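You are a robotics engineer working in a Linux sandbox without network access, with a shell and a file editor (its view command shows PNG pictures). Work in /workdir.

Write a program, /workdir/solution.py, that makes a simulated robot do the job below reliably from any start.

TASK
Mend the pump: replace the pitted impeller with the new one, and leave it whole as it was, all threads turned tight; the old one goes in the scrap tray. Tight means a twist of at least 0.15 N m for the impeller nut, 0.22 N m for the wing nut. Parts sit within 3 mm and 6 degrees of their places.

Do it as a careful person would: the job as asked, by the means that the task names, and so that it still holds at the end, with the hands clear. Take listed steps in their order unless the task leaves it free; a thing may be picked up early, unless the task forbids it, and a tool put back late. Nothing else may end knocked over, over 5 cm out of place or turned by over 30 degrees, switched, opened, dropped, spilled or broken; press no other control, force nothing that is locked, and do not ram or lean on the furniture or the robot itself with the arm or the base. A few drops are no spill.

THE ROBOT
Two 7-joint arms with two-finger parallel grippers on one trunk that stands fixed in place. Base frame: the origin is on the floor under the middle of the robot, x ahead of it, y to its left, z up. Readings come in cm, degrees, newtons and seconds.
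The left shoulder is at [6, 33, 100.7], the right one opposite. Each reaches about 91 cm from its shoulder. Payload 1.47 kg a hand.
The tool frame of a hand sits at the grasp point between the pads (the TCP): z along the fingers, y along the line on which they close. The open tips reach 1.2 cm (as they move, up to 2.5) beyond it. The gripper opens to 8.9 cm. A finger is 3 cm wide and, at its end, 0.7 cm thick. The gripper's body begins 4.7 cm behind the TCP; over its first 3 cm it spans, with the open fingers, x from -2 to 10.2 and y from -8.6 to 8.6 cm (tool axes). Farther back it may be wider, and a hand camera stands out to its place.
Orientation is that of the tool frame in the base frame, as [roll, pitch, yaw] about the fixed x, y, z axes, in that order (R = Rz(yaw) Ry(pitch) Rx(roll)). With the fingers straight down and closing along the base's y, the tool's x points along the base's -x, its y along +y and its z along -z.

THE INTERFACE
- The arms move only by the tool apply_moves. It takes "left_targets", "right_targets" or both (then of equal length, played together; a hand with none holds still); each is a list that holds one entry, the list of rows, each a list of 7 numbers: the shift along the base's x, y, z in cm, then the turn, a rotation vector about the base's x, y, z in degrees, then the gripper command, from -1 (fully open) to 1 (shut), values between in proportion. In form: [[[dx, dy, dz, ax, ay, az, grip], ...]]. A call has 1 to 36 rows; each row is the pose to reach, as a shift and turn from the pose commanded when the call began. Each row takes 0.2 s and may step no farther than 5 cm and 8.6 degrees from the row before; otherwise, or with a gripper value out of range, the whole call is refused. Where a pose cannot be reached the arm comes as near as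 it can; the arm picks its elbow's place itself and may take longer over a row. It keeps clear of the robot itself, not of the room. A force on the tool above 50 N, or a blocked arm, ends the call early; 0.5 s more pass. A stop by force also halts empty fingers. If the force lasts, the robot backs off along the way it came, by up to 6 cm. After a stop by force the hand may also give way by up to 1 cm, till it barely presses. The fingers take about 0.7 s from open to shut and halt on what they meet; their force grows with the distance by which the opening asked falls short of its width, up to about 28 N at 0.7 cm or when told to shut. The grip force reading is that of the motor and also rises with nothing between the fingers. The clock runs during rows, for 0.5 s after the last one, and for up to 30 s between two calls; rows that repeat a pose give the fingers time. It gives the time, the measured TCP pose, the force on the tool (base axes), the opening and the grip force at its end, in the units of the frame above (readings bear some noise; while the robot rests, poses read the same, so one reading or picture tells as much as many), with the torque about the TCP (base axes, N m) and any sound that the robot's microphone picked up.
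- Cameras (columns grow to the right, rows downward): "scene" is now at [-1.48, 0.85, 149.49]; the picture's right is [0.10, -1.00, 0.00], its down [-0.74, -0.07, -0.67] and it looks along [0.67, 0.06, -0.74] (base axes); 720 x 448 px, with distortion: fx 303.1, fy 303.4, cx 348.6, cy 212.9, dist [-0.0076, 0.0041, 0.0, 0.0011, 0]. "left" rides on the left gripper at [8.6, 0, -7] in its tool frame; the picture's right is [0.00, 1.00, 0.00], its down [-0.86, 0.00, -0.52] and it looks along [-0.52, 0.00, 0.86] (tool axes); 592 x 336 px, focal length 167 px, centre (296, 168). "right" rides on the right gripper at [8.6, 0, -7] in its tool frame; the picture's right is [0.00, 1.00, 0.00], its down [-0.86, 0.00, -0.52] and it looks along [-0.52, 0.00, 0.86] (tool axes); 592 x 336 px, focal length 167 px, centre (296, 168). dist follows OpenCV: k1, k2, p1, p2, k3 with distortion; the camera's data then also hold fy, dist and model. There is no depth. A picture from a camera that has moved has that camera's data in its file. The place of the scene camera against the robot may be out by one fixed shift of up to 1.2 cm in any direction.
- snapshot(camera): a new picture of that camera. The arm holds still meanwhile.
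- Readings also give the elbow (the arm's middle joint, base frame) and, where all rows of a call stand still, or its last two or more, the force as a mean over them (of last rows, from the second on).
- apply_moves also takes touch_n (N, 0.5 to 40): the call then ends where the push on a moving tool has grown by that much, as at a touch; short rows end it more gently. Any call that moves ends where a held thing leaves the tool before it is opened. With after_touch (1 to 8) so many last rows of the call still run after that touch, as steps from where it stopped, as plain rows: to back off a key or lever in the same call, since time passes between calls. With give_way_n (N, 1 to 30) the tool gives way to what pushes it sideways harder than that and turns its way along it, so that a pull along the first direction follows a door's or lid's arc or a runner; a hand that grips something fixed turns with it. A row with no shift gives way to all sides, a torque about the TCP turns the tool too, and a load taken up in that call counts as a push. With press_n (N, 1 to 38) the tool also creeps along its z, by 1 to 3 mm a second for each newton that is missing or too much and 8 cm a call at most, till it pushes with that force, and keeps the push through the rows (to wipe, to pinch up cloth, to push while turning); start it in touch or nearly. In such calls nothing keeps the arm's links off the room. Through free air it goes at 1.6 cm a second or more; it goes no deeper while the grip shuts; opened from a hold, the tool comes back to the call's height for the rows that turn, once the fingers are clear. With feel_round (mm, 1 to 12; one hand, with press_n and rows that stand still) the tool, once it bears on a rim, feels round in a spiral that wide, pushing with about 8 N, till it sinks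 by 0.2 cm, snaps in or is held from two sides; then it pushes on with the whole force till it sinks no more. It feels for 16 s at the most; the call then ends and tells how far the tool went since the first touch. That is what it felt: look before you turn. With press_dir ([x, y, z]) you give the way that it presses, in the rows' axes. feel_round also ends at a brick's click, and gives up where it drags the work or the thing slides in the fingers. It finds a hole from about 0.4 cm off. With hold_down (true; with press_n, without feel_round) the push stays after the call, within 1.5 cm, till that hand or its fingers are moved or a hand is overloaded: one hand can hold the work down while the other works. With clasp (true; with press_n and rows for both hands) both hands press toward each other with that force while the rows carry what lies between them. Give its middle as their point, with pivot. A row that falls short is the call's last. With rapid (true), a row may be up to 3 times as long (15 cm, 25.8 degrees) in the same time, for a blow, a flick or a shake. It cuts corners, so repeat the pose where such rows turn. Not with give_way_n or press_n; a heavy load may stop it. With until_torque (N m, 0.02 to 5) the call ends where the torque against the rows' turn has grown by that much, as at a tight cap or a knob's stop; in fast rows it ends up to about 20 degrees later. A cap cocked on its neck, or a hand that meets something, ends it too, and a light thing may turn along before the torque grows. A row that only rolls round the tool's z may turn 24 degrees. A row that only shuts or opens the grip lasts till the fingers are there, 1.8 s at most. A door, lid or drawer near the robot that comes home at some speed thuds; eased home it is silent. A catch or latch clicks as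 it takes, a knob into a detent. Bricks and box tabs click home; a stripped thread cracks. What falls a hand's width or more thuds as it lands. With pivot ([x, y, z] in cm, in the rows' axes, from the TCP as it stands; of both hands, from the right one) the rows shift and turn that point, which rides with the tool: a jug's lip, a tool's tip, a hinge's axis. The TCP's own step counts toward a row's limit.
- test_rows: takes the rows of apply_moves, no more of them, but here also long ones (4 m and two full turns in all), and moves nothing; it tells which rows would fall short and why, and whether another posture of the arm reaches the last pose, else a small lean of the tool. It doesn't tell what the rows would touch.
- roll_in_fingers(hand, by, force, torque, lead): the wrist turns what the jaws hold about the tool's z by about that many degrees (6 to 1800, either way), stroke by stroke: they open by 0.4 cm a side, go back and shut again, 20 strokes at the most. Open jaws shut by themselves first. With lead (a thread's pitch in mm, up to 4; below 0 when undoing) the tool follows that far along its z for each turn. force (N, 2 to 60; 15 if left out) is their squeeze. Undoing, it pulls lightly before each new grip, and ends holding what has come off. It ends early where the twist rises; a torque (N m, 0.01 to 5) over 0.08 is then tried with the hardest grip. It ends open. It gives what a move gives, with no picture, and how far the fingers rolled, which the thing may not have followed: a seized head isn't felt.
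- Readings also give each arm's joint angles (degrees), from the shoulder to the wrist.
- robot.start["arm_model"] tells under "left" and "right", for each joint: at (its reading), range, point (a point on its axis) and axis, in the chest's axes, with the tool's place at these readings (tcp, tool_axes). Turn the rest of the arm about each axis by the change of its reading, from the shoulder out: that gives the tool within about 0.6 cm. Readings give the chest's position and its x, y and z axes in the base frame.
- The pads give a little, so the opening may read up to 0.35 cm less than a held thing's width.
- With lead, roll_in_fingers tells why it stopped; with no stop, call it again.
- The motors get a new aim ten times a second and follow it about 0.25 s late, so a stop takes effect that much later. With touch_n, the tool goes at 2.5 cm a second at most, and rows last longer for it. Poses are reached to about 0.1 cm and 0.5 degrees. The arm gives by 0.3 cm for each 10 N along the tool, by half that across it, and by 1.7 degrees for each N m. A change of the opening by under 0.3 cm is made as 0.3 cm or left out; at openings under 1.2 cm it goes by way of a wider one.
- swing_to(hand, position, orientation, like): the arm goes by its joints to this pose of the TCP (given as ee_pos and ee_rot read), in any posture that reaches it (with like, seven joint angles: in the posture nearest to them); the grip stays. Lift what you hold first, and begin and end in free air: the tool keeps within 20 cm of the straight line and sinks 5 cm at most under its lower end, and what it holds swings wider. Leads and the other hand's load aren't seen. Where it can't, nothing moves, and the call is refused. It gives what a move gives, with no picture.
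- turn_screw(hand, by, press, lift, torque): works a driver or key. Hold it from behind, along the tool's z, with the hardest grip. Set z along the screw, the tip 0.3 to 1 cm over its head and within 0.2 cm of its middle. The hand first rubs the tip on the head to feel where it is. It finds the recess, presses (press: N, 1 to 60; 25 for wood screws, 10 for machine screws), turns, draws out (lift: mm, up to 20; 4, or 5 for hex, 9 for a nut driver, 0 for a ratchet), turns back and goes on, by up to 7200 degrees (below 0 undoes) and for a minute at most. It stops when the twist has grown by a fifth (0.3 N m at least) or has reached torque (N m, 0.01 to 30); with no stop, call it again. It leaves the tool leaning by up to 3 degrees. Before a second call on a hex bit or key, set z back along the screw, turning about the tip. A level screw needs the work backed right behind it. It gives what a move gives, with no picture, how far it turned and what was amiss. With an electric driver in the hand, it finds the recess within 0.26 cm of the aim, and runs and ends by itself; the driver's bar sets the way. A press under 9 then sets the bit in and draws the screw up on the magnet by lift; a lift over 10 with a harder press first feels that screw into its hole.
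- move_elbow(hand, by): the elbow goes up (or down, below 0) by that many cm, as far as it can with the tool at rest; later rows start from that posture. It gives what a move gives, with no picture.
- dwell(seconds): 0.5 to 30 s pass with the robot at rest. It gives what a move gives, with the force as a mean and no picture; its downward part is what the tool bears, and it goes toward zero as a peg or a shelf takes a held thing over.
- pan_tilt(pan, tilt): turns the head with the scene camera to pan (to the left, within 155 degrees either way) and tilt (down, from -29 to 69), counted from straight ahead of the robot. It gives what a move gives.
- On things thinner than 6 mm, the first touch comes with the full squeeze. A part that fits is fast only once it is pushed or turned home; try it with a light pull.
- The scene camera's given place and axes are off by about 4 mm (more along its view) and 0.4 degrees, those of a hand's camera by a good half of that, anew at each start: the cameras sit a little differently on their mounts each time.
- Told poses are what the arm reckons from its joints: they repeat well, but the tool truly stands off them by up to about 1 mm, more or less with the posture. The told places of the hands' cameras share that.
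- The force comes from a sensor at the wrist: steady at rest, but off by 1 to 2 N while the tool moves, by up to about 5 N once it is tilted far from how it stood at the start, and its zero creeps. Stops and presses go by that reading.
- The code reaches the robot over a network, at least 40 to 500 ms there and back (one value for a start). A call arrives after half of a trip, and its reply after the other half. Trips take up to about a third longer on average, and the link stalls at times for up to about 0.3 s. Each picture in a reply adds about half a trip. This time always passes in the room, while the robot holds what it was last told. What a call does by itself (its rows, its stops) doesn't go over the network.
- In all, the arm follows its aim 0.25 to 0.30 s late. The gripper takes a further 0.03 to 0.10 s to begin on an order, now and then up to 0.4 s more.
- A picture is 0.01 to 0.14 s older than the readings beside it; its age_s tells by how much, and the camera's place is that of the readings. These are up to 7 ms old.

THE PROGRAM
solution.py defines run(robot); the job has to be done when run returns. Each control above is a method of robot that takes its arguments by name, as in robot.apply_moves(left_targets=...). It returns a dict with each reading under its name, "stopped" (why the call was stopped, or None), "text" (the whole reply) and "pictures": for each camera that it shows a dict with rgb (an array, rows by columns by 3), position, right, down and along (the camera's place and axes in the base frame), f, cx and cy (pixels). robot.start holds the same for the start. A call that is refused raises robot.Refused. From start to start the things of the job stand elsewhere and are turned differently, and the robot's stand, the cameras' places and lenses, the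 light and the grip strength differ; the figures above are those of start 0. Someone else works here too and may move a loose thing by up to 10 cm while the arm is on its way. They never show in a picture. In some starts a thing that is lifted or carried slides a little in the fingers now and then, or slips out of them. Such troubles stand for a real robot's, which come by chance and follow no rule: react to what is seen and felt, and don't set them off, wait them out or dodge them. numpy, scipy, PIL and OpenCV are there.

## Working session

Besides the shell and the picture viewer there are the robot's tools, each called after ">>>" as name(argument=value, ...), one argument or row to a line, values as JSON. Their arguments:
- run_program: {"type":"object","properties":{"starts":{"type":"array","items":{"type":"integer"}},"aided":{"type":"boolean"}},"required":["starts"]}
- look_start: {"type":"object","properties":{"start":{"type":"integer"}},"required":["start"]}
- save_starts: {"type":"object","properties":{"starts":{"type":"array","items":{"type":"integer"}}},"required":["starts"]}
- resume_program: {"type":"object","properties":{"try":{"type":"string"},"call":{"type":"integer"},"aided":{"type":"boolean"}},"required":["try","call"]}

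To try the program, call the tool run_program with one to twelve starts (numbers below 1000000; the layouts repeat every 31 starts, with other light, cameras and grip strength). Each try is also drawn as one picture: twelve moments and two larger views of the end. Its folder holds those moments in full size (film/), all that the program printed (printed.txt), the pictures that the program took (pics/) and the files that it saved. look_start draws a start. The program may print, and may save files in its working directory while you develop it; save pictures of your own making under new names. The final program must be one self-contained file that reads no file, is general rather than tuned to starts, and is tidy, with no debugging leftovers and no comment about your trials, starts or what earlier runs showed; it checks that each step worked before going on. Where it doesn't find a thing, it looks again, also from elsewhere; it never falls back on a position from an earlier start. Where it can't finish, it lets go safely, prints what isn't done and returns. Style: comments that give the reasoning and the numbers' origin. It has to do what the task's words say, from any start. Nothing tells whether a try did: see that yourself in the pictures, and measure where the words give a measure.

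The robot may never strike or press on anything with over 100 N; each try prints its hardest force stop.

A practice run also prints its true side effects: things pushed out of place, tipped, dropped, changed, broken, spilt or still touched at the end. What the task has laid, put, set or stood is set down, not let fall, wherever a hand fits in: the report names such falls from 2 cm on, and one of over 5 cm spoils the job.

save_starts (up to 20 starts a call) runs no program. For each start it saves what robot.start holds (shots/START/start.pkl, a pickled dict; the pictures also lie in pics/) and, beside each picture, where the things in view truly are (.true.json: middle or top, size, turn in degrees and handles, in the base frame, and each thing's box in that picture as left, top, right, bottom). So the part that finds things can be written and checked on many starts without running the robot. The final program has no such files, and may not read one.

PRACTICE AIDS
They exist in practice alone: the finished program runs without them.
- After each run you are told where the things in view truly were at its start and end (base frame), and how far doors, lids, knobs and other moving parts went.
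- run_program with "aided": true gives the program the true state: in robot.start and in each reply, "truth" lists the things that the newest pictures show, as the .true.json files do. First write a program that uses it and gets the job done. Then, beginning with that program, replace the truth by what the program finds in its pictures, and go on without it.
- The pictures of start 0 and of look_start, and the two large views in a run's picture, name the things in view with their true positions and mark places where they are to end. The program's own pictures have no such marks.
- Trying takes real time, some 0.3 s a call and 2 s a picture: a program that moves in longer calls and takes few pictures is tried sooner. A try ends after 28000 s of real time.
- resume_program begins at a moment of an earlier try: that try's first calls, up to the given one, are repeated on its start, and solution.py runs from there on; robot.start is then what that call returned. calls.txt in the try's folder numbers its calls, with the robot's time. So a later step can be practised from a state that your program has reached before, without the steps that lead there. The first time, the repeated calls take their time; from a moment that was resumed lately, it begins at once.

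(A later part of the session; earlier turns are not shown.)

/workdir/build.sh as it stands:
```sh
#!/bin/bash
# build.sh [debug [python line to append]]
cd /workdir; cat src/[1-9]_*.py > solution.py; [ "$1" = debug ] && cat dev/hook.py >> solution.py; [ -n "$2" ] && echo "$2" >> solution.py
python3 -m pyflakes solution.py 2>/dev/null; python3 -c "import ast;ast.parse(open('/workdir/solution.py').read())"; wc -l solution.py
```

```bash
cd /workdir; sed -n 1,330p src/5_job.py
```

```text
# ----------------------------------------------------------------------------------------------
# The job
# ----------------------------------------------------------------------------------------------

# A workbench's usual height. It only serves to aim the first look; the true one is felt.
USUAL_BENCH = 74.0
# With the TCP this high over the bench, the fingers and what they hold pass over the pump.
TRAVEL = 15.5
# Leaning the fingers outward adds about 0.4 cm of reach for each degree.
TILTS = (0, 5, 10, 15, 20, 25)
# The arm gives by this much under about 6 N: a pull that tells a free nut from one that is held.
PULL = 0.35
TRIES = 6


class Job:
    def __init__(self, robot):
        self.robot = robot
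        self.hands = [Hand(robot, "left"), Hand(robot, "right")]
        self.hand = self.hands[0]  # the one at work
        self.wing_nuts = [Part("wing nut", WING_NUT, (x, 0, 0.9, 0), width=1.6, opening=4.6, bite=0.3,
                               grip_yaw=0, thread=0.81, tight=0.22) for x in (-STUD_SPAN, STUD_SPAN)]
        self.cover = Part("cover", COVER, (0, 0, 0, 0), width=4.22, opening=5.5, bite=1.66, grip_yaw=90)
        self.nut = Part("impeller nut", NUT, (0, 0, 1, 0), width=2.2, opening=3.4, bite=0.3, thread=0.65, tight=0.15)
        self.old = Part("pitted impeller", OLD_IMPELLER, (0, 0, -1.6, 0), width=2.2, opening=3.8, bite=1.24)
        self.new = Part("new impeller", NEW_IMPELLER, (0, 0, -1.6, 0), width=2.2, opening=3.8, bite=1.24)
        self.parts = [*self.wing_nuts, self.cover, self.nut, self.old, self.new]
        for nut in self.wing_nuts:
            nut.may_lie(WING_NUT, 1.2, 5.4, (0, 0), (90, 97))
        self.cover.may_lie(COVER, 2.4, 6.2, (0, 0), *[(spin, tilt) for spin in (0, 45, 90, 135) for tilt in (9, 18)])
        self.nut.may_lie(NUT, 1, 3.6, (0, 0))
        self.nut.may_lie(WHOLE_NUT, 0.9, 3.6, (0, 45), (0, 90), (0, 135), (0, 180))
        for impeller in self.old, self.new:
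            impeller.may_lie(impeller.shape, 1.94, 4.2, (0, 0), (0, 14), (0, 28))
        self.bench = USUAL_BENCH
        self.pump = self.tray = self.map = None
        self.leaflet = np.empty((0, 3))

    def run(self):
        steps = [("find the pump, the tray and the new impeller", self.survey, None),
                 *[("take off a wing nut", self.take_off, nut) for nut in self.wing_nuts],
                 ("take off the cover", self.take_off, self.cover),
                 ("see how the impeller sits on its shaft", self.read_shaft, None),
                 ("take off the impeller nut", self.take_off, self.nut),
                 ("put the pitted impeller in the scrap tray", self.scrap, self.old),
                 ("fit the new impeller", self.put_on, self.new),
                 ("tighten the impeller nut", self.screw_on, self.nut),
                 ("fit the cover", self.put_on, self.cover),
                 *[("tighten a wing nut", self.screw_on, nut) for nut in self.wing_nuts]]
        while steps and self.insist(*steps[0]):
            steps.pop(0)
        self.insist("take the hands away", self.withdraw, None)
        print("Not done: " + "; ".join(step[0] for step in steps) + "." if steps else "The pump is mended.")

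    def insist(self, name, step, part):
        """Try a step until it has worked. After a trouble the part is set down and looked for anew."""
        for attempt in range(TRIES):
            try:
                if attempt:
                    self.let_go()
                if attempt and part:
                    self.search(part)
                step(part) if part else step()
                return True
            except (Trouble, self.robot.Refused) as trouble:
                print(f"Trouble in the step '{name}': {trouble}.")
        return False

    def let_go(self):
        """Leave the working hand empty and high, with nothing let fall."""
        hand, part = self.hand, self.hand.part
        try:
            if part:
                self.park(hand, part)
        except Trouble:
            if hand.part:
                hand.feel_to(self.bench + 2, 5)
        hand.open(max(3.4, part.opening if part else hand.opening + 1.2 * (hand.grip == 1)))
        self.rise(hand)

    def withdraw(self):
        self.let_go()
        for hand in self.hands:
            self.rest(hand)

    # Getting about ----------------------------------------------------------------------------

    def rise(self, hand):
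        if hand.aim[2] < self.bench + TRAVEL - 0.3:
            hand.glide([*hand.aim[:2], self.bench + TRAVEL])

    def rest(self, hand):
        """In front of its shoulder the hand is out of the other's way and out of the head's view."""
        if not hand.resting:
            self.rise(hand)
            place = hand.shoulder + [34, 5 * hand.sign, 2]
            hand.glide(place, hand.bearing(place) + np.clip(hand.yaw - hand.bearing(hand.aim), 30, 330), 0)
            hand.resting = True

    def travel(self, hand, place, yaw=None, tilt=0, height=TRAVEL):
        """Go over a place. Without a yaw the wrist stays as it is, unless it is near its stop."""
        for other in self.hands:
            if other is not hand:
                self.rest(other)
        self.hand = hand
        self.rise(hand)
        if yaw is None:
            yaw = hand.bearing(place) + np.clip(hand.yaw - hand.bearing(hand.aim), 40, 320)
        if not hand.part and (hand.resting or hand.wound):
            # A swing may sag by 5 cm.
            hand.glide([*hand.aim[:2], max(hand.aim[2], self.bench + TRAVEL + 5)])
            hand.swing([place[0], place[1], self.bench + TRAVEL + 5], yaw, tilt)
        hand.glide([place[0], place[1], self.bench + height], yaw, tilt)

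    def nearest(self, place, hands=None):
        return min(hands or self.hands, key=lambda hand: distance(hand.shoulder, place))

    def seat(self, part, hand=None):
        """The part's pose on the pump, for fine work as that hand has measured it."""
        pump = hand.pump if hand else self.pump
        return np.append(placed(part.seat[:3], pump), pump[3] + part.seat[3])

    def fitters(self, part):
        """The hands that can work upright over the part's seat, the nearest first."""
        seat = self.seat(part)
        hands = sorted((hand for hand in self.hands if hand.pump is not None),
                       key=lambda hand: distance(hand.shoulder, seat))
        over = np.append(seat[:2], self.bench + TRAVEL)
        return hands[:1] + [hand for hand in hands[1:] if hand.shortfall(over, tool_rotation(0)) <= 0]

    def on_pump(self, part):
        return distance(part.pose, self.seat(part)) < 1 and part.pose[2] > self.bench + 3

    def in_tray(self, place):
        offset = Rotation.from_euler("z", -self.tray[3], degrees=True).apply([*(place[:2] - self.tray[:2]), 0])
        return abs(offset[0]) < 7 and abs(offset[1]) < 5.5

    def others(self, part):
        return [other for other in self.parts if other is not part and other.pose is not None]

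    def stance(self, hand, part, foot, tilts=(0,), least=0.4, held=False):
        """The best TCP, yaw and tilt for taking the part there, or leaving it if held. None if there is none.

        It has to be within reach and keep the hand at least that far from everything else. Room
        counts up to 3 cm; a tilt, a long turn and a wrist near its stop count against it.
        """
        points = np.vstack([placed(PUMP_BODY, self.pump), placed(TRAY_RIM, self.tray), self.leaflet,
                            *[placed(np.vstack(other.shape.solids), other.pose) for other in self.others(part)]])
        free = held or part.grip_yaw is None
        found = []
        for tilt in tilts:
            for yaw in hand.yaws(foot, hand.yaw, 15) if free else hand.yaws(foot, foot[3] + part.grip_yaw, 180):
                rotation = tool_rotation(yaw, tilt)
                tcp = foot[:3] - rotation.apply(hand.hold[:3]) if held else part.grasp_point(foot, rotation)
                wrist = abs(yaw - hand.bearing(foot) - 180)
                if hand.shortfall(tcp + 4 * UP, rotation) > 0 or (tilt > 1 and wrist > 70):
                    continue
                gap = min(clearance(tcp + up * UP, rotation, part.opening, points) for up in (0, 3, 6))
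                if gap >= least:
                    turn = abs(yaw - hand.yaw) / (30 if held else 400)
                    merit = min(gap, 3) - tilt / 10 - turn - max(0, wrist - 130) / 40
                    found.append((merit, tcp, yaw, tilt))
        return max(found, key=lambda entry: entry[0])[1:] if found else None

    # Finding things ---------------------------------------------------------------------------

    def overview(self):
        return View(self.robot.snapshot(camera="scene")["pictures"]["scene"])

    def overviews(self):
        """Pictures from the head with the arms aside: as it stands, then turned this way and that."""
        for hand in self.hands:
            self.rest(hand)
        yield self.overview()
        for pan in (-25, 25, 0):
            self.robot.pan_tilt(pan=pan, tilt=48)
            yield self.overview()

    def survey(self):
        for view in self.overviews():
            bench = BenchMap(view, self.bench)
            if self.pump is None and not any(self.measure_pump(place) for place in bench.pumps()[:2]):
                continue
            middle = np.array([*self.pump[:2], self.bench, 0])
            self.map = BenchMap(view, self.bench)
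            self.leaflet = self.map.leaflet(middle)
            score, pose = match([view], TRAY, middle, 50)
            if score > 0.4:
                self.tray = pose
                score, pose = match([view], NEW_IMPELLER, middle, 50)
                if score > 0.4:
                    self.new.pose = pose
                else:
                    self.search(self.new)
                return
        raise Trouble("the pump or the tray is not to be seen")

    def measure_pump(self, place):
        """Find the pump's cover near that place, feel its height and measure it with each arm that is needed."""
        hand = self.nearest(place)
        self.travel(hand, place, height=24)
        view = hand.look()
        _, pose = max((match([view], COVER, np.array([*place, self.bench + PUMP_HEIGHT + up, 90]), 8)
                       for up in (-6, -3, 0, 3, 6)), key=lambda found: found[0])
        pose, quality, _ = fit([view], COVER, pose, [1, 1, 2, 8])
        if quality < 0.4:
            return False
        self.bench = pose[2] - PUMP_HEIGHT
        views = self.look_round(hand, pose)
        pose, _, _ = fit(views, COVER, pose, [1, 1, 1, 5], hand.mount)
        # A camera can't tell its own height on the hand from the pump's, so the fingertips feel for the boss.
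        hand.open(3.0)
        level = pose[2] + BOSS_TOP + finger_reach(3.0)
        hand.glide([*pose[:2], level + 1.5])
        if not hand.feel_to(level - 1.2, 3):
            raise Trouble("the fingers did not meet the cover")
        pose[2] = hand.aim[2] - finger_reach(hand.opening) - BOSS_TOP
        self.bench = pose[2] - PUMP_HEIGHT
        self.calibrate(hand, views, pose, 0.0)
        for nut in self.wing_nuts:
            other = self.nearest(placed(nut.seat[:3], pose))
            if other.pump is None:
                self.calibrate(other, self.look_round(other, pose), hand.pump, 0.05)
        self.pump = hand.pump
        for part in self.others(self.new) or self.parts[:-1]:
            part.pose = self.seat(part)
        return True

    def look_round(self, hand, pose):
        """Views from four sides. A camera's error turns with the wrist, the pump does not."""
        hand.open(FULL_OPENING)
        turns = sorted((45, 135, 225, 315), reverse=bool(hand.yaw - hand.bearing(hand.aim) > 180))
        views = []
        for turn in turns:
            self.travel(hand, pose, hand.bearing(pose) + turn, height=TRAVEL + 0.5)
            views.append(hand.look())
        return views

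    def calibrate(self, hand, views, pose, height_error):
        pose, quality, mount = fit(views, COVER, pose, [0.5, 0.5, height_error, 3], hand.mount)
        if quality < 0.5:
            raise Trouble("the views of the cover do not agree")
        hand.pump, hand.mount = pose, mount

    def read_shaft(self):
        """The shaft's six sides are hidden, but the old impeller's vanes tell how they lie."""
        hand = self.fitters(self.old)[0]
        seat = self.seat(self.old, hand)
        views = []
        for turn in sorted((70, 160), key=lambda turn: abs(hand.bearing(seat) + turn - hand.yaw)):
            self.travel(hand, seat, hand.bearing(seat) + turn)
            views.append(hand.look())
        yaw, score = vane_yaw(views, seat)
        if score < 1.2:
            raise Trouble("its vanes are not to be made out")
        self.old.seat[3] = self.new.seat[3] = yaw - hand.pump[3]

    def bench_view(self, view, part):
        """The view of the bench alone, without the pump and the other parts of that colour."""
        return view.of_bench().without([(PUMP_SOLIDS, self.pump)] + [
            (other.shape.solids, other.pose) for other in self.others(part) if other.shape.colour == part.shape.colour])

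    def sight(self, view, part, near, radius):
        """The part's pose if the view shows it standing on the bench within radius of near, else None."""
        view = self.bench_view(view, part)
        if radius > 2:
            # Its outline changes with the place in the picture, so it is matched again where it seems to be.
            _, near = match([view], part.shape, near, radius)
        score, pose = match([view], part.shape, near, 1.5)
        if score < 0.3:
            return None
        pose[2] = self.bench + TRAY_FLOOR * self.in_tray(pose)
        pose, quality, _ = fit([view], part.shape, pose, [0.5, 0.5, 0, 8 * bool(part.shape.period)])
        return pose if quality > (0.55 if radius > 2 else 0.4) else None

    def sight_on_pump(self, hand, view, part):
        """The part's pose if the view shows it on its seat or higher up on its stud or shaft, else None."""
        found = [(0.35, None)]
        for up in np.arange(0, max(part.thread, STUD_TOP - part.seat[2] - 0.4) + 0.2, 0.4):
            near = np.append(self.seat(part, hand)[:3] + up * UP, part.pose[3])
            score, pose = match([view], part.shape, near, 0.1)
            if score > 0.2:
                pose[:2] = near[:2]
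                for _ in range(2):
                    pose, quality, _ = fit([view], part.shape, pose, [0.03, 0.03, 0.4, 8 * bool(part.shape.period)])
                # A fit from far off that has strayed to this height has not settled.
                if abs(pose[2] - near[2]) < 0.45:
                    found.append((quality, pose))
        return max(found, key=lambda entry: entry[0])[1]

    def resight(self, hand, part, radius):
        """See the part again. Gives how far it is from where it was thought to be."""
        view = hand.look()
        pose = self.sight(view, part, part.pose, 1.5)
        if pose is None:
            pose = self.sight(view, part, part.pose, radius)
        if pose is None:
            raise Trouble("it is not where it was")
        moved, part.pose = distance(pose, part.pose), pose
        return moved

    def search(self, part):
        """Look for a part: under the hand, on its seat, where the head sees its like, then all over."""
        yaw = 0 if part.pose is None else part.pose[3]
        for hand, place in self.haunts(part, yaw):
            self.travel(hand, place)
            hand.open(FULL_OPENING)
            view = hand.look()
            pose = None
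            if part.pose is not None and hand.pump is not None and distance(hand.aim, self.seat(part)) < 2:
                pose = self.sight_on_pump(hand, view, part)
            if pose is None:
                pose = self.sight(view, part, np.array([*hand.aim[:2], self.bench, yaw]), 13)
            if pose is not None:
                part.pose = pose
                return
        raise Trouble("it is not to be found")

    def haunts(self, part, yaw):
        if not self.hand.resting:
            yield self.hand, self.hand.aim
        yield self.fitters(part)[0], self.seat(part)
        view, avoid = self.bench_view(next(self.overviews()), part), []
        for _ in range(3):
            _, pose = match([view], part.shape, np.array([*self.pump[:2], self.bench, yaw]), 40, avoid)
            avoid.append((pose, 8))
            yield self.nearest(pose), pose
        for y in (-48, -32, -16, 0, 16, 32, 48):
```

```bash
cd /workdir; sed -n 330,800p src/5_job.py
```

```text
        for y in (-48, -32, -16, 0, 16, 32, 48):
            for x in (-10, 4) if y % 32 else (4, -10):
                place = self.pump[:2] + [x, y]
                yield self.nearest(place), place

    # Taking and leaving loose parts -----------------------------------------------------------

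    def pick_up(self, hand, part, tilts=(0,)):
        """Take a loose part. Someone may move it meanwhile, so it is seen again at each stage of the way."""
        for _ in range(4):
            stance = self.stance(hand, part, part.pose, tilts)
            if stance is None:
                break
            tcp, yaw, tilt = stance
            self.travel(hand, tcp, yaw, tilt)
            hand.open(part.opening)
            if self.resight(hand, part, 13) > 1.5:
                continue
            # Down to where the tips are still over every part, then by feel, then a last small correction.
            for up, radius, slack in ((4.5, 13, 0.8), (0, 3, 0.5), (None, 0, 0)):
                if part.grip_yaw is not None:
                    yaw += wrap(part.pose[3] + part.grip_yaw - yaw, 180)
                tcp = part.grasp_point(part.pose, tool_rotation(yaw, tilt))
                hand.glide(tcp + UP * (0 if up is None else 4.5), yaw)
                if up is None:
                    hand.close(part)
                    hand.carry(part, part.pose)
                    self.rise(hand)
                    return
                if (up == 0 and hand.feel_to(tcp[2], 6, step=0.45)) or self.resight(hand, part, radius) > slack:
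                    break
        raise Trouble("the hand found no way to it")

    def fetch(self, part, hands):
        """Get a loose part into one of these hands, held upright. If none gets at it, it is brought nearer."""
        hand = next((hand for hand in hands if self.stance(hand, part, part.pose)), None)
        if hand is None:
            able = [hand for hand in self.hands if self.stance(hand, part, part.pose, TILTS)]
            helper, hand = self.nearest(part.pose, able), hands[0]
            self.pick_up(helper, part, TILTS)
            self.park(helper, part, hand)
        self.pick_up(hand, part)
        return hand

    def park(self, hand, part, taker=None):
        """Set the held part on the nearest bare spot of the bench from which the taker can get it."""
        self.rise(hand)
        view = self.overview()
        score, tray = match([view], TRAY, self.tray, 14)
        if score > 0.4 and distance(tray, self.tray) > 3:
            self.tray = tray
        bench = BenchMap(view, self.bench, self.map)
        places = bench.places[::3, ::3].reshape(-1, 2)
        room = bench.room(places)
        # The head's picture is off by up to 2 cm, and may miss small parts or those behind the arm.
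        for pose, radius in [(self.pump, 8.7), *[(point, 1) for point in placed(TRAY_RIM, self.tray)],
                             *[(other.pose, other.shape.radius + 2) for other in self.others(part)]]:
            room = np.minimum(room, np.linalg.norm(places - pose[:2], axis=1) - radius)
        # A centimetre more room, up to 5, is worth a way that is 4 cm longer.
        margins = np.minimum(room - part.shape.radius, 5)
        costs = (np.linalg.norm(places - hand.aim[:2], axis=1) - 4 * margins
                 + 0.3 * np.linalg.norm(places - hand.shoulder[:2], axis=1))
        for i in sorted(np.flatnonzero(margins >= 1), key=costs.__getitem__):
            foot, least = np.array([*places[i], self.bench, 0]), min(0.6 * margins[i], 2)
            if (taker or hand).shortfall(foot[:3] + 8 * UP, tool_rotation(0)) > -2:
                continue
            stance = self.stance(hand, part, foot, (hand.tilt,), least, held=True)
            if stance:
                foot[3] = stance[1] + hand.hold[3]
                if self.stance(taker or hand, part, foot, least=least):
                    return self.set_down(hand, part, stance, self.bench)
        raise Trouble("there is no room to set it down")

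    def set_down(self, hand, part, stance, floor):
        tcp, yaw, tilt = stance
        self.travel(hand, tcp, yaw, tilt)
        hand.glide(tcp + 4.5 * UP)
        # The force reading wavers by 2 N on the move, so an early stop is tried again, harder. A part that
        # has slid in the fingers lands a little early; anything that could be in the way is higher than that.
        if all(hand.feel_to(tcp[2] - 0.6, force) and hand.aim[2] > tcp[2] + 1.4 for force in (2.5, 5)):
            raise Trouble("something is in the way")
        part.pose = hand.carried_pose()
        part.pose[2] = floor
        hand.open(part.opening)
        hand.glide(hand.aim + 5 * UP)
        self.resight(hand, part, 4)

    # Taking the pump apart --------------------------------------------------------------------

    def grasp_on_pump(self, hand, part, wrist):
        """Close on a part that is on its seat or thread, with the wrist as near as may be to that angle."""
        seat = self.seat(part, hand)
        yaw = hand.bearing(seat) + wrist
        if part.grip_yaw is not None:
            yaw += wrap(part.pose[3] + part.grip_yaw - yaw, 180)
        self.travel(hand, seat, yaw)
        hand.open(part.opening)
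        pose = self.sight_on_pump(hand, hand.look(), part)
        if pose is None:
            raise Trouble("it is not on the pump")
        if part.grip_yaw is not None:
            yaw += wrap(pose[3] + part.grip_yaw - yaw, 180)
        # Sight gives the height only roughly; a part that is about down is quite down.
        part.pose = np.array([*seat[:2], seat[2] if pose[2] < seat[2] + 0.3 else pose[2], pose[3]])
        tcp = part.grasp_point(part.pose, tool_rotation(yaw))
        hand.glide([*tcp[:2], min(hand.aim[2], tcp[2] + 3.5)], yaw)
        if hand.feel_to(tcp[2], 6, step=0.45) and hand.aim[2] > tcp[2] + 0.4:
            raise Trouble("the fingers met something on the way down")
        hand.close(part)

    def lift_off(self, hand, part):
        """Draw a part straight up until it is clear of the studs and the shaft."""
        if part.thread:
            self.grasp_on_pump(hand, part, 140 if part.grip_yaw is not None else 60)
            self.unscrew(hand, part)
        else:
            self.grasp_on_pump(hand, part, np.clip(hand.yaw - hand.bearing(hand.aim), 120, 240))
            hand.carry(part, part.pose)
            if hand.feel_to(hand.aim[2] + self.pump[2] + STUD_TOP + 0.5 - part.pose[2], 20, step=0.45):
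                hand.part = None
                raise Trouble("it sticks")
        self.rise(hand)

    def regrip(self, hand, part, angle):
        """Let go of a nut, roll back by that angle and take it again where its thread has brought it."""
        shift = part.grasp_point(part.pose, tool_rotation(0)) - hand.aim
        wide = grip_for(part.opening)
        hand.play([[0, 0, 0, 0, 0, 0, wide], [*shift, 0, 0, 0, wide],
                   *[[*shift, *row[3:6], wide] for row in hand.roll(angle)], [*shift, 0, 0, angle, 1]])
        hand.check_grip(part)

    def unscrew(self, hand, part):
        """Undo a nut stroke by stroke, pulling lightly in each: when nothing holds against that, it is free."""
        seat = self.seat(part, hand)
        sweep = 240 if part.grip_yaw is None else 180
        for _ in range(round(part.thread / LEAD / sweep) + 10):
            angle = min(sweep, hand.bearing(seat) + 300 - hand.yaw)
            hand.play(hand.roll(angle, angle * LEAD + PULL))
            part.pose[2] = min(part.pose[2] + angle * LEAD, seat[2] + part.thread)
            part.pose[3] += angle
            if hand.pull < 2:
                hand.carry(part, part.pose + [0, 0, PULL, 0])
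                if not hand.feel_to(hand.aim[2] + 1.2, 4):
                    return
                hand.part = None
            self.regrip(hand, part, -sweep)
        raise Trouble("it does not come off its thread")

    def take_off(self, part):
        if self.on_pump(part):
            hand = self.fitters(part)[0]
            self.lift_off(hand, part)
            self.park(hand, part)

    def tray_stance(self, hand, part):
        """How to set the held impeller in the tray: in its middle, or off it by what room there is."""
        for tilts in ((0,), TILTS if hand is self.nearest(self.tray) else TILTS[:3]):
            for share in (0, 0.5, 1):
                feet = placed(box((-2.6, 2.6), (-1.1, 1.1), (0,)) * share + TRAY_FLOOR * UP, self.tray)
                foot = min(feet, key=lambda foot: distance(foot, hand.shoulder))
                stance = self.stance(hand, part, foot, tilts, least=0.8, held=True)
                if stance:
                    return stance
        return None

    def scrap(self, part):
        if self.on_pump(part):
            hand = self.nearest(self.tray, self.fitters(part))
            self.lift_off(hand, part)
        elif self.in_tray(part.pose):
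            return
        else:
            hand = self.fetch(part, [self.nearest(self.tray)])
        for _ in range(5):
            stance = self.tray_stance(hand, part)
            if stance is None and hand is not self.nearest(self.tray):
                self.park(hand, part, self.nearest(self.tray))
                return self.scrap(part)
            if stance is None:
                raise Trouble("the tray is out of reach")
            # The tray is loose too: it has to be where it was when the hand has come over it.
            self.travel(hand, *stance)
            view = hand.look().without([(part.shape.solids, hand.carried_pose())])
            score, pose = match([view], TRAY, self.tray, 14)
            if score < 0.4:
                score, pose = match([self.overview()], TRAY, self.tray, 40)
            if score < 0.4:
                raise Trouble("the tray is not to be seen")
            moved, self.tray = distance(pose, self.tray), pose
            stance = self.tray_stance(hand, part)
            if moved < 2 and stance:
                self.set_down(hand, part, stance, self.bench + TRAY_FLOOR)
                if self.in_tray(part.pose):
                    return
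                break
        raise Trouble("it is not in the tray")

    # Putting it together ----------------------------------------------------------------------

    def measure_hold(self, hand, part):
        """See how the part lies in the fingers now: it may have slid."""
        view, pose = hand.look(), hand.carried_pose()
        seen, quality, _ = max((fit([view], part.shape, pose - [0, 0, slide, 0],
                                    [0.15, 0.05, 0.4, 5 * bool(part.shape.period)]) for slide in (0, 0.4, 0.8)),
                               key=lambda found: round(found[1], 1))
        if quality > 0.4:
            pose = seen
        elif not part.thread:
            raise Trouble("it sits askew in the fingers")
        if part is self.new:
            pose[3], _ = vane_yaw([view], pose)
        hand.carry(part, pose)

    def offer(self, hand, part, yaw):
        """Bring the held part just over its stud or shaft. Gives the TCP's height when it is seated."""
        seat = self.seat(part, hand)
        tcp = seat[:3] - tool_rotation(yaw).apply(hand.hold[:3])
        hand.glide([*tcp[:2], tcp[2] - seat[2] + hand.pump[2] + STUD_TOP + 0.8], yaw, 0)
        return tcp[2]

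    def put_on(self, part):
        """Fit the cover over its studs or the impeller on its shaft."""
        if self.on_pump(part):
            hand = self.fitters(part)[0]
            self.lift_off(hand, part)
        else:
            hand = self.fetch(part, self.fitters(part))
        seat = self.seat(part, hand)
        # The cover goes back the way round that it was; the impeller fits in six ways.
        yaws = hand.yaws(seat, seat[3] - hand.hold[3], 60 if part is self.new else 360)
        if not len(yaws):
            yaws = hand.yaws(seat, seat[3] - hand.hold[3], 180)
        self.travel(hand, seat, min(yaws, key=lambda yaw: abs(yaw - hand.yaw) + abs(yaw - hand.bearing(seat) - 180)))
        for _ in range(3):
            self.measure_hold(hand, part)
            yaw = hand.yaw + wrap(seat[3] - hand.carried_pose()[3], 60)
            level = self.offer(hand, part, yaw)
            hand.feel_to(level - 0.3, 6)
            if hand.aim[2] > level + 0.3:
                hand.feel_round()
                hand.glide(tilt=0)
                hand.feel_to(level - 0.3, 6)
            if hand.aim[2] < level + 0.3:
                part.pose = seat
                return self.inspect(hand, part)
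            hand.feel_to(self.bench + TRAVEL, 20, step=0.45)
        raise Trouble("it does not go down")

    def catch_thread(self, hand, part):
        """Set the held nut on its stud and turn it under a light push until a pull no longer lifts it."""
        seat = self.seat(part, hand)
        yaw = hand.bearing(seat) + 300
        self.travel(hand, seat, yaw)
        for attempt in range(4):
            self.measure_hold(hand, part)
            level = self.offer(hand, part, yaw)
            if not hand.feel_to(level + part.thread - 0.6, 3, step=0.15):
                raise Trouble("it did not meet its stud")
            if attempt:
                hand.feel_round()
            hand.play(hand.roll(-240, -0.1 - 240 * LEAD))
            part.pose = np.array([*seat[:2], seat[2] + part.thread - 0.1 - 240 * LEAD, hand.carried_pose()[3]])
            low = hand.aim + 0.1 * UP
            hand.play(hand.roll(0, 0.1 + PULL))
            if hand.pull > 2 or hand.feel_to(low[2] + 1.8, 4):
                hand.part = None
                return hand.glide(low, tilt=0)
            hand.glide(yaw=yaw, tilt=0)
        raise Trouble("its thread does not catch")

    def tighten(self, hand, part):
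        """Turn on in small steps, reading the twist at rest, up to 1.45 times that asked. Gives the most reached."""
        hand.open(part.opening)
        zero, most = hand.read("ft_torque")[2], 0.0
        self.regrip(hand, part, 180 * (hand.yaw - hand.bearing(hand.aim) < 140))
        for _ in range(24):
            hand.play(hand.roll(-3, step=1.5))
            part.pose[3] -= 3
            most = max(most, hand.read("ft_torque")[2] - zero)
            if most >= 1.45 * part.tight:
                break
        return most

    def screw_on(self, part):
        if self.on_pump(part):
            hand = self.fitters(part)[0]
            self.grasp_on_pump(hand, part, 220)
        else:
            hand = self.fetch(part, self.fitters(part))
            self.catch_thread(hand, part)
        seat = self.seat(part, hand)
        sweep = 240 if part.grip_yaw is None else 180
        for _ in range(round(part.thread / LEAD / sweep) + 8):
            if hand.yaw - hand.bearing(seat) < 140:
                self.regrip(hand, part, min(sweep, hand.bearing(seat) + 320 - hand.yaw))
            yaw = hand.yaw
            angle = max(-sweep, hand.bearing(seat) + 60 - yaw)
            # Fast rows overrun a stop by up to 20 degrees, so the last two turns go slowly.
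            step = 10 if part.pose[2] < seat[2] + 720 * LEAD else 22.5
            stopped = hand.play(hand.roll(angle, angle * LEAD, step), until_torque=0.08)
            part.pose[2] = max(seat[2], part.pose[2] + (hand.yaw - yaw) * LEAD)
            part.pose[3] += hand.yaw - yaw
            if stopped and self.tighten(hand, part) >= part.tight + 0.02:
                # The fingers slip on the round nut at about 0.2 N m. Its knurl jerks them as they do,
                # and each such stroke takes it a degree further.
                for _ in range(6 * (part.grip_yaw is None)):
                    self.regrip(hand, part, hand.bearing(seat) + 300 - hand.yaw)
                    hand.play(hand.roll(-sweep, step=10))
                return self.inspect(hand, part)
        raise Trouble("it does not come tight")

    def inspect(self, hand, part):
        """Let go of a fitted part and see that it is down on its seat."""
        seat = self.seat(part, hand)
        hand.open(part.opening)
        hand.glide(hand.aim + 3.5 * UP)
        pose = self.sight_on_pump(hand, hand.look(), part)
        if pose is None or abs(pose[2] - seat[2]) > 0.4:
            raise Trouble("it is not down on its seat")
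        part.pose = pose


def run(robot):
    Job(robot).run()
```

```bash
cd /workdir; cat dev/hook.py; cat dev/e2.py dev/e3.py dev/t24.py dev/sub.py; cat dev/drops.py; cat dev/lg.sh; cat summ.py | head -50
```

```text
# ---- development hook ----
import pickle as _pk, traceback as _tb, inspect as _ins, sys as _sys
np.set_printoptions(precision=2, suppress=True, linewidth=220)
_S = {"n": 0, "calls": 0, "truth": None, "t": 0, "seen": {}, "depth": 0}
INJECT = None
_print = print; _log = open("log.txt", "w")
def print(*a):
    _print(*a, file=_log, flush=True)
    if not str(a[0]).startswith(" "): _print(f"[#{_S['calls']}]", *a)
def _stack():
    return ">".join(f.function for f in _ins.stack()[::-1] if f.function in vars(Job) and f.function not in ("run", "insist"))
def _truth(reply):
    for x in reply.get("truth") or []:
        if "centre" in x and x["name"] != "leaflet":
            key = (x["name"], tuple(x["centre"]), x["yaw"], x["tilt"])
            if key not in _S["seen"]:
                _S["seen"][key] = 1
                print("            T", x["name"], x["centre"][:2], "foot", x["foot_top_z"][0], "yaw", x["yaw"], "tilt", x["tilt"])
class _Robot:
    def __init__(s, r): s.r = r; s.start = r.start; s.Refused = r.Refused; _truth(r.start)
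    def inject(s, k):
        """Let a carried part fall after a random way, as a slip would."""
        h = "left" if "left_targets" in k else "right"; hand = _S["job"].hands[h == "right"]; rows = np.array(k[h + "_targets"][0])
        if not hand.part: _S["way"] = None; return None
        if _S.get("way") is None:
            armed = _rng.random() < INJECT["p"].get(hand.part.name, 0) and _S.get("drops", 0) < INJECT["max"]
            _S["way"] = _rng.uniform(*INJECT["range"]) if armed else 1e9
        ways = np.cumsum(np.linalg.norm(np.diff(np.vstack([[0, 0, 0], rows[:, :3]]), axis=0), axis=1))
        if ways[-1] < _S["way"] or len(k) > 1: _S["way"] -= ways[-1]; return None
        i = int(np.argmax(ways >= _S["way"])); rows = rows[:i + 2]; rows[i:, 6] = grip_for(hand.opening + 0.9)
        rows = np.vstack([rows, rows[-1], rows[-1]]); rows[-1, 6] = 1
        r = dict(s.r.apply_moves(**{h + "_targets": [rows.tolist()]})); r["stopped"] = "the held thing left the tool"
        _S["drops"] = _S.get("drops", 0) + 1; print("DROP", hand.part.name, "from", hand.aim + rows[i, :3], _stack()); return r
    def apply_moves(s, **k):
        r = (INJECT and s.inject(k)) or s.r.apply_moves(**k); _S["calls"] += 1; _S["t"] = r["t"]
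        h = "left" if "left_targets" in k else "right"; rows = k[h + "_targets"][0]
        o = {a: b for a, b in k.items() if "targets" not in a}
        ex = " OUT:" + r["text"].split("out of reach")[1][:160] if "out of reach" in r["text"] else ""
        print(f"  #{_S['calls']} {r['t']:.0f} {_stack()[-44:]} {h[0]} n{len(rows)} {np.array(rows[-1])[[0,1,2,5]]} {o or ''} -> {r[h+'_ee_pos']} {r[h+'_ee_rot']} F{r[h+'_force']} Tz {r[h+'_ft_torque'][2]} w {r[h+'_grip_width']} g {r[h+'_gripper_force']} q {r[h+'_joint angles'][2]:.0f} {r[h+'_joint angles'][6]:.0f}", (r["stopped"] or "")[:90], ex)
        _truth(r); return r
    def snapshot(s, **k):
        r = s.r.snapshot(**k); _S["calls"] += 1; _S["truth"] = r.get("truth"); _truth(r); return r
    def swing_to(s, **k):
        r = s.r.swing_to(**k); _S["calls"] += 1; h = k["hand"]; print(f"  #{_S['calls']} {r['t']:.0f} swing", h, np.array(k["position"]), r[h + "_ee_pos"], r[h + "_ee_rot"], r[h + "_joint angles"]); return r
    def pan_tilt(s, **k): _S["calls"] += 1; return s.r.pan_tilt(**k)
_vi = View.__init__
def _view(self, picture, mount=np.zeros(6), hand=None):
    _vi(self, picture, mount, hand); _S["n"] += 1; self.id = _S["n"]
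    p = {k: v for k, v in picture.items() if k != "rgb"}; p["png"] = cv2.imencode(".png", picture["rgb"])[1].tobytes()
    _pk.dump({"pic": p, "mount": np.array(mount), "hand": hand and (np.array(hand[0]), hand[1].as_quat(), hand[2]), "truth": _S["truth"], "where": _stack()}, open(f"v{self.id:03d}.pkl", "wb"))
    print(f"  #{_S['calls']} VIEW {self.id} {_stack()}")
View.__init__ = _view
def _name(shape): return next((k for k, v in globals().items() if v is shape), None) or next(f"{p.name}/{p.tilt}" for q in _S["job"].parts for p in q.postures if p.shape is shape)
_m, _f, _v = match, fit, vane_yaw
def match(views, shape, near, radius, avoid=()):
    r = _m(views, shape, near, radius, avoid)
    if len(views) == 1: print(f"      match v{views[0].id} {_name(shape)} near {np.array(near)} r{radius} -> {r[0]:.2f} {r[1]}")
    return r
def fit(views, shape, pose, freedom, mount=None):
    r = _f(views, shape, pose, freedom, mount); print(f"      fit v{views[0].id} {_name(shape)} from {np.array(pose)} -> {r[0]} q {r[1]:.2f}", r[2] if mount is not None else ""); return r
def vane_yaw(views, pose):
    r = _v(views, pose); print(f"      vanes v{views[0].id} -> {r[0]:.1f} {r[1]:.2f}"); return r
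def run(robot):
    try:
        global _rng; _rng = np.random.default_rng(int(abs(sum(robot.start["left_ee_pos"]) * 1000)) + (INJECT or {}).get("seed", 0))
        _S["job"] = Job(_Robot(robot)); _S["job"].run()
    except Exception:
        print("CRASH", _tb.format_exc())
    print("END t", _S["t"])
import sys,glob,pickle; sys.path.insert(0,'/workdir/dev')
import numpy as np
for f in ['1_head','2_models','3_vision','4_motion']: exec(open(f'/workdir/src/{f}.py').read())
from vz import mont
np.set_printoptions(precision=3,suppress=True,linewidth=200)
def rv(run,n):
    d=pickle.load(open(f'/workdir/runs/{run}/v{n:03d}.pkl','rb')); p=dict(d['pic']); p['rgb']=cv2.imdecode(np.frombuffer(p['png'],np.uint8),cv2.IMREAD_COLOR)
    h=d['hand']; h=h and (h[0],Rotation.from_quat(h[1]),h[2])
    v=View(p,d['mount'],h); v.raw=p['rgb']; v.d=d; v.name=f'{run}:{n}'; v.hand=h; return v
def tr(v,name):
    return [x for x in (v.d['truth'] or []) if x['name'].startswith(name)]
def draw(v,shape,pose,half=100,k=2.5,reach=2,mask=True):
    pose=np.array(pose,float)
    uv=v.project(pose[:3]+[0,0,shape.level]); off=half-uv
    M=np.array([[k,0,off[0]*k],[0,k,off[1]*k]],float)
    src=v.raw.copy()
    if mask: src[...,2]=np.where(v.clear>0,src[...,2],np.minimum(255,src[...,2]+50.))
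    im=cv2.warpAffine(src,M,(int(2*half*k),int(2*half*k)),flags=cv2.INTER_CUBIC); im=(255*(im/255.)**0.8).astype(np.uint8)
    pts,n,px,w=find_edges(v,shape,pose,reach)
    for q,e,ww in zip(v.project(placed(pts,pose)),px,w):
        cv2.circle(im,tuple(np.int32(np.round((q+off)*k))),1,(0,255,255),-1)
        if ww>0.3: cv2.circle(im,tuple(np.int32(np.round((e+off)*k))),1,(255,0,255),-1)
    cv2.putText(im,v.name[-28:],(5,18),0,0.5,(255,255,0),1); return im
exec(open('/workdir/dev/e2.py').read()); exec(open('/workdir/src/5_job.py').read())
cv2.setNumThreads(1)
NAMES={'wing nut':0,'pump cover':2,'impeller nut':3,'pitted impeller':4,'new impeller':5}
class FakeRobot: start={'chest position':[0,0,100.7],'arm_model':{s:{'point':[[6,33*k,0]]} for s,k in(('left',1),('right',-1))},'left_ee_pos':[0,0,0],'left_ee_rot':[180,0,180],'right_ee_pos':[0,0,0],'right_ee_rot':[180,0,180]}
def job_for(run,v):
    """a Job whose state is the truth at that view"""
    j=Job(FakeRobot); t0=rv(run,2).d['truth']
    c=[t for t in t0 if t['name']=='pump cover'][0]; j.pump=np.array([*c['centre'][:2],81.4,c['yaw']]); j.bench=74.0
    for h in j.hands: h.pump=j.pump
    j.tray=np.array([0,100,74.,0]); k=0
    for t in v.d['truth'] or []:
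        if t['name']=='scrap tray' and 'centre' in t: j.tray=np.array([*t['centre'][:2],74,t['yaw']])
        if t['name'] in NAMES:
            p=j.parts[NAMES[t['name']]+(k if t['name']=='wing nut' else 0)]; k+=t['name']=='wing nut'
            p.pose=np.array([*t['centre'][:2],t['foot_top_z'][0],t['yaw']]); p.true=t
    return j
exec(open('/workdir/dev/e3.py').read())
ims=[]
def best_view(run,name,tilt,lo,hi):
    c=[]
    for n in range(lo,hi):
        try: d=pickle.load(open(f'/workdir/runs/{run}/v{n:03d}.pkl','rb'))
        except: break
        for t in d['truth'] or []:
            if t['name']==name and abs(t['tilt']-tilt)<3 and d['hand']: c.append((distance(t['centre'],d['hand'][0]),n,t))
    return sorted(c,key=lambda e:e[0])
def crop(run,n,t,half=55,k=2.8):
    v=rv(run,n); uv=v.project(np.array(t['centre'])); off=half-uv
    im=cv2.warpAffine(v.raw,np.array([[k,0,off[0]*k],[0,k,off[1]*k]],float),(int(2*half*k),int(2*half*k)),flags=cv2.INTER_CUBIC); im=(255*(im/255.)**0.8).astype(np.uint8)
    cv2.putText(im,f"{run[4:]}:{n} t{t['tilt']}",(5,18),0,0.5,(255,255,0),1); return im
if __name__=='__main__':
  for run,name,tilt,lo,hi,k,half in [('023_start27','impeller nut',180,67,75,3,40),('023_start27','impeller nut',0,60,67,1,40),('023_start13','impeller nut',180,20,40,1,55),('023_start3','impeller nut',0,24,40,1,55),('023_start1','impeller nut',55,31,50,2,55),('023_start28','wing nut',97,13,40,2,40),('023_start30','wing nut',97,13,40,1,40),('023_start7','pump cover',8,19,22,1,110),('023_start29','pump cover',68,19,22,1,110),('023_start4','pump cover',15,19,22,1,110),('023_start5','pitted impeller',109,24,26,1,80)]:
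    for d,n,t in best_view(run,name,tilt,lo,hi)[:k]: ims.append(cv2.resize(crop(run,n,t,half,154/half),(308,308))); print(run,n,t['centre'],t['size'],t['yaw'],t['tilt'])
  mont(ims,5)
def sub(f,a,b,n=1):
    s=open(f).read(); assert s.count(a)>=1,(f,a)
    if n==1: assert s.count(a)==1,(f,a,s.count(a))
    open(f,'w').write(s.replace(a,b))
def between(f,a,b,new):
    s=open(f).read(); assert s.count(a)==1,(a,s.count(a)); i=s.index(a); j=s.index(b,i+len(a)); open(f,'w').write(s[:i]+new+s[j:])
O='/workdir/src/2_models.py';M='/workdir/src/4_motion.py'; J='/workdir/src/5_job.py'; V='/workdir/src/3_vision.py'; H='/workdir/dev/hook.py'
import sys,re,glob,os,math
for r in sorted(sum([glob.glob('/workdir/runs/'+a+'*') for a in sys.argv[1:]],[])):
    L=open(r+'/log.txt',errors='ignore').read().split('\n')
    pump=[l for l in L if 'T pump cover' in l][0]; pump=[float(x) for x in re.search(r'\[(.*), (.*)\]',pump).groups()]
    for i,l in enumerate(L):
        if l.startswith('DROP'):
            name=re.match(r'DROP (.*) from',l)[1]; views=0; last=None; vs=[]
            for k in L[i+1:]:
                if 'VIEW' in k: views+=1; vs.append(k.split()[2])
                if views>=2 or k.startswith('DROP'): break
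                if re.match(r'\s+T (pump )?'+name+r' \[',k): last=k.strip()
            print(os.path.basename(r)[4:],'pump',pump[1],l[5:l.index(']')+1],'->',last and last[last.index('['):],'v',vs[:1])
#!/bin/bash
# lg.sh run from to : log lines between calls
f=/workdir/runs/$1/log.txt; [ -f $f ] || f=/workdir/runs/$1/printed.txt
awk -v a=$2 -v b=$3 '/^  #[0-9]+ /{n=substr($1,2)+0} n>=a && n<=b' $f | sed -E 's/stopped in row ([0-9]+) \([a-z ]+\): (.{28}).*/STOP\1 \2/; s/ Tz [-0-9.]+ w/ w/; s/ q -?[0-9]+ -?[0-9]+//; s/ +/ /g' | cut -c1-${4:-200}
import json,pickle,sys
for s in range(31):
    try: t=json.load(open(f'shots/{s}/pics/000_scene.true.json'))
    except Exception as e: continue
    d=pickle.load(open(f'shots/{s}/start.pkl','rb'))
    print(s, d['head pan, tilt'], d['left_ee_pos'],d['right_ee_pos'], d['chest position'])
    for x in t['things']:
        if 'centre' in x: print('    ',x['name'],x['centre'],x['size'],x['yaw'])
```

```bash
cd /workdir; ./build.sh debug; tail -3 solution.py
```

```text
1465 solution.py
    except Exception:
        print("CRASH", _tb.format_exc())
    print("END t", _S["t"])
```

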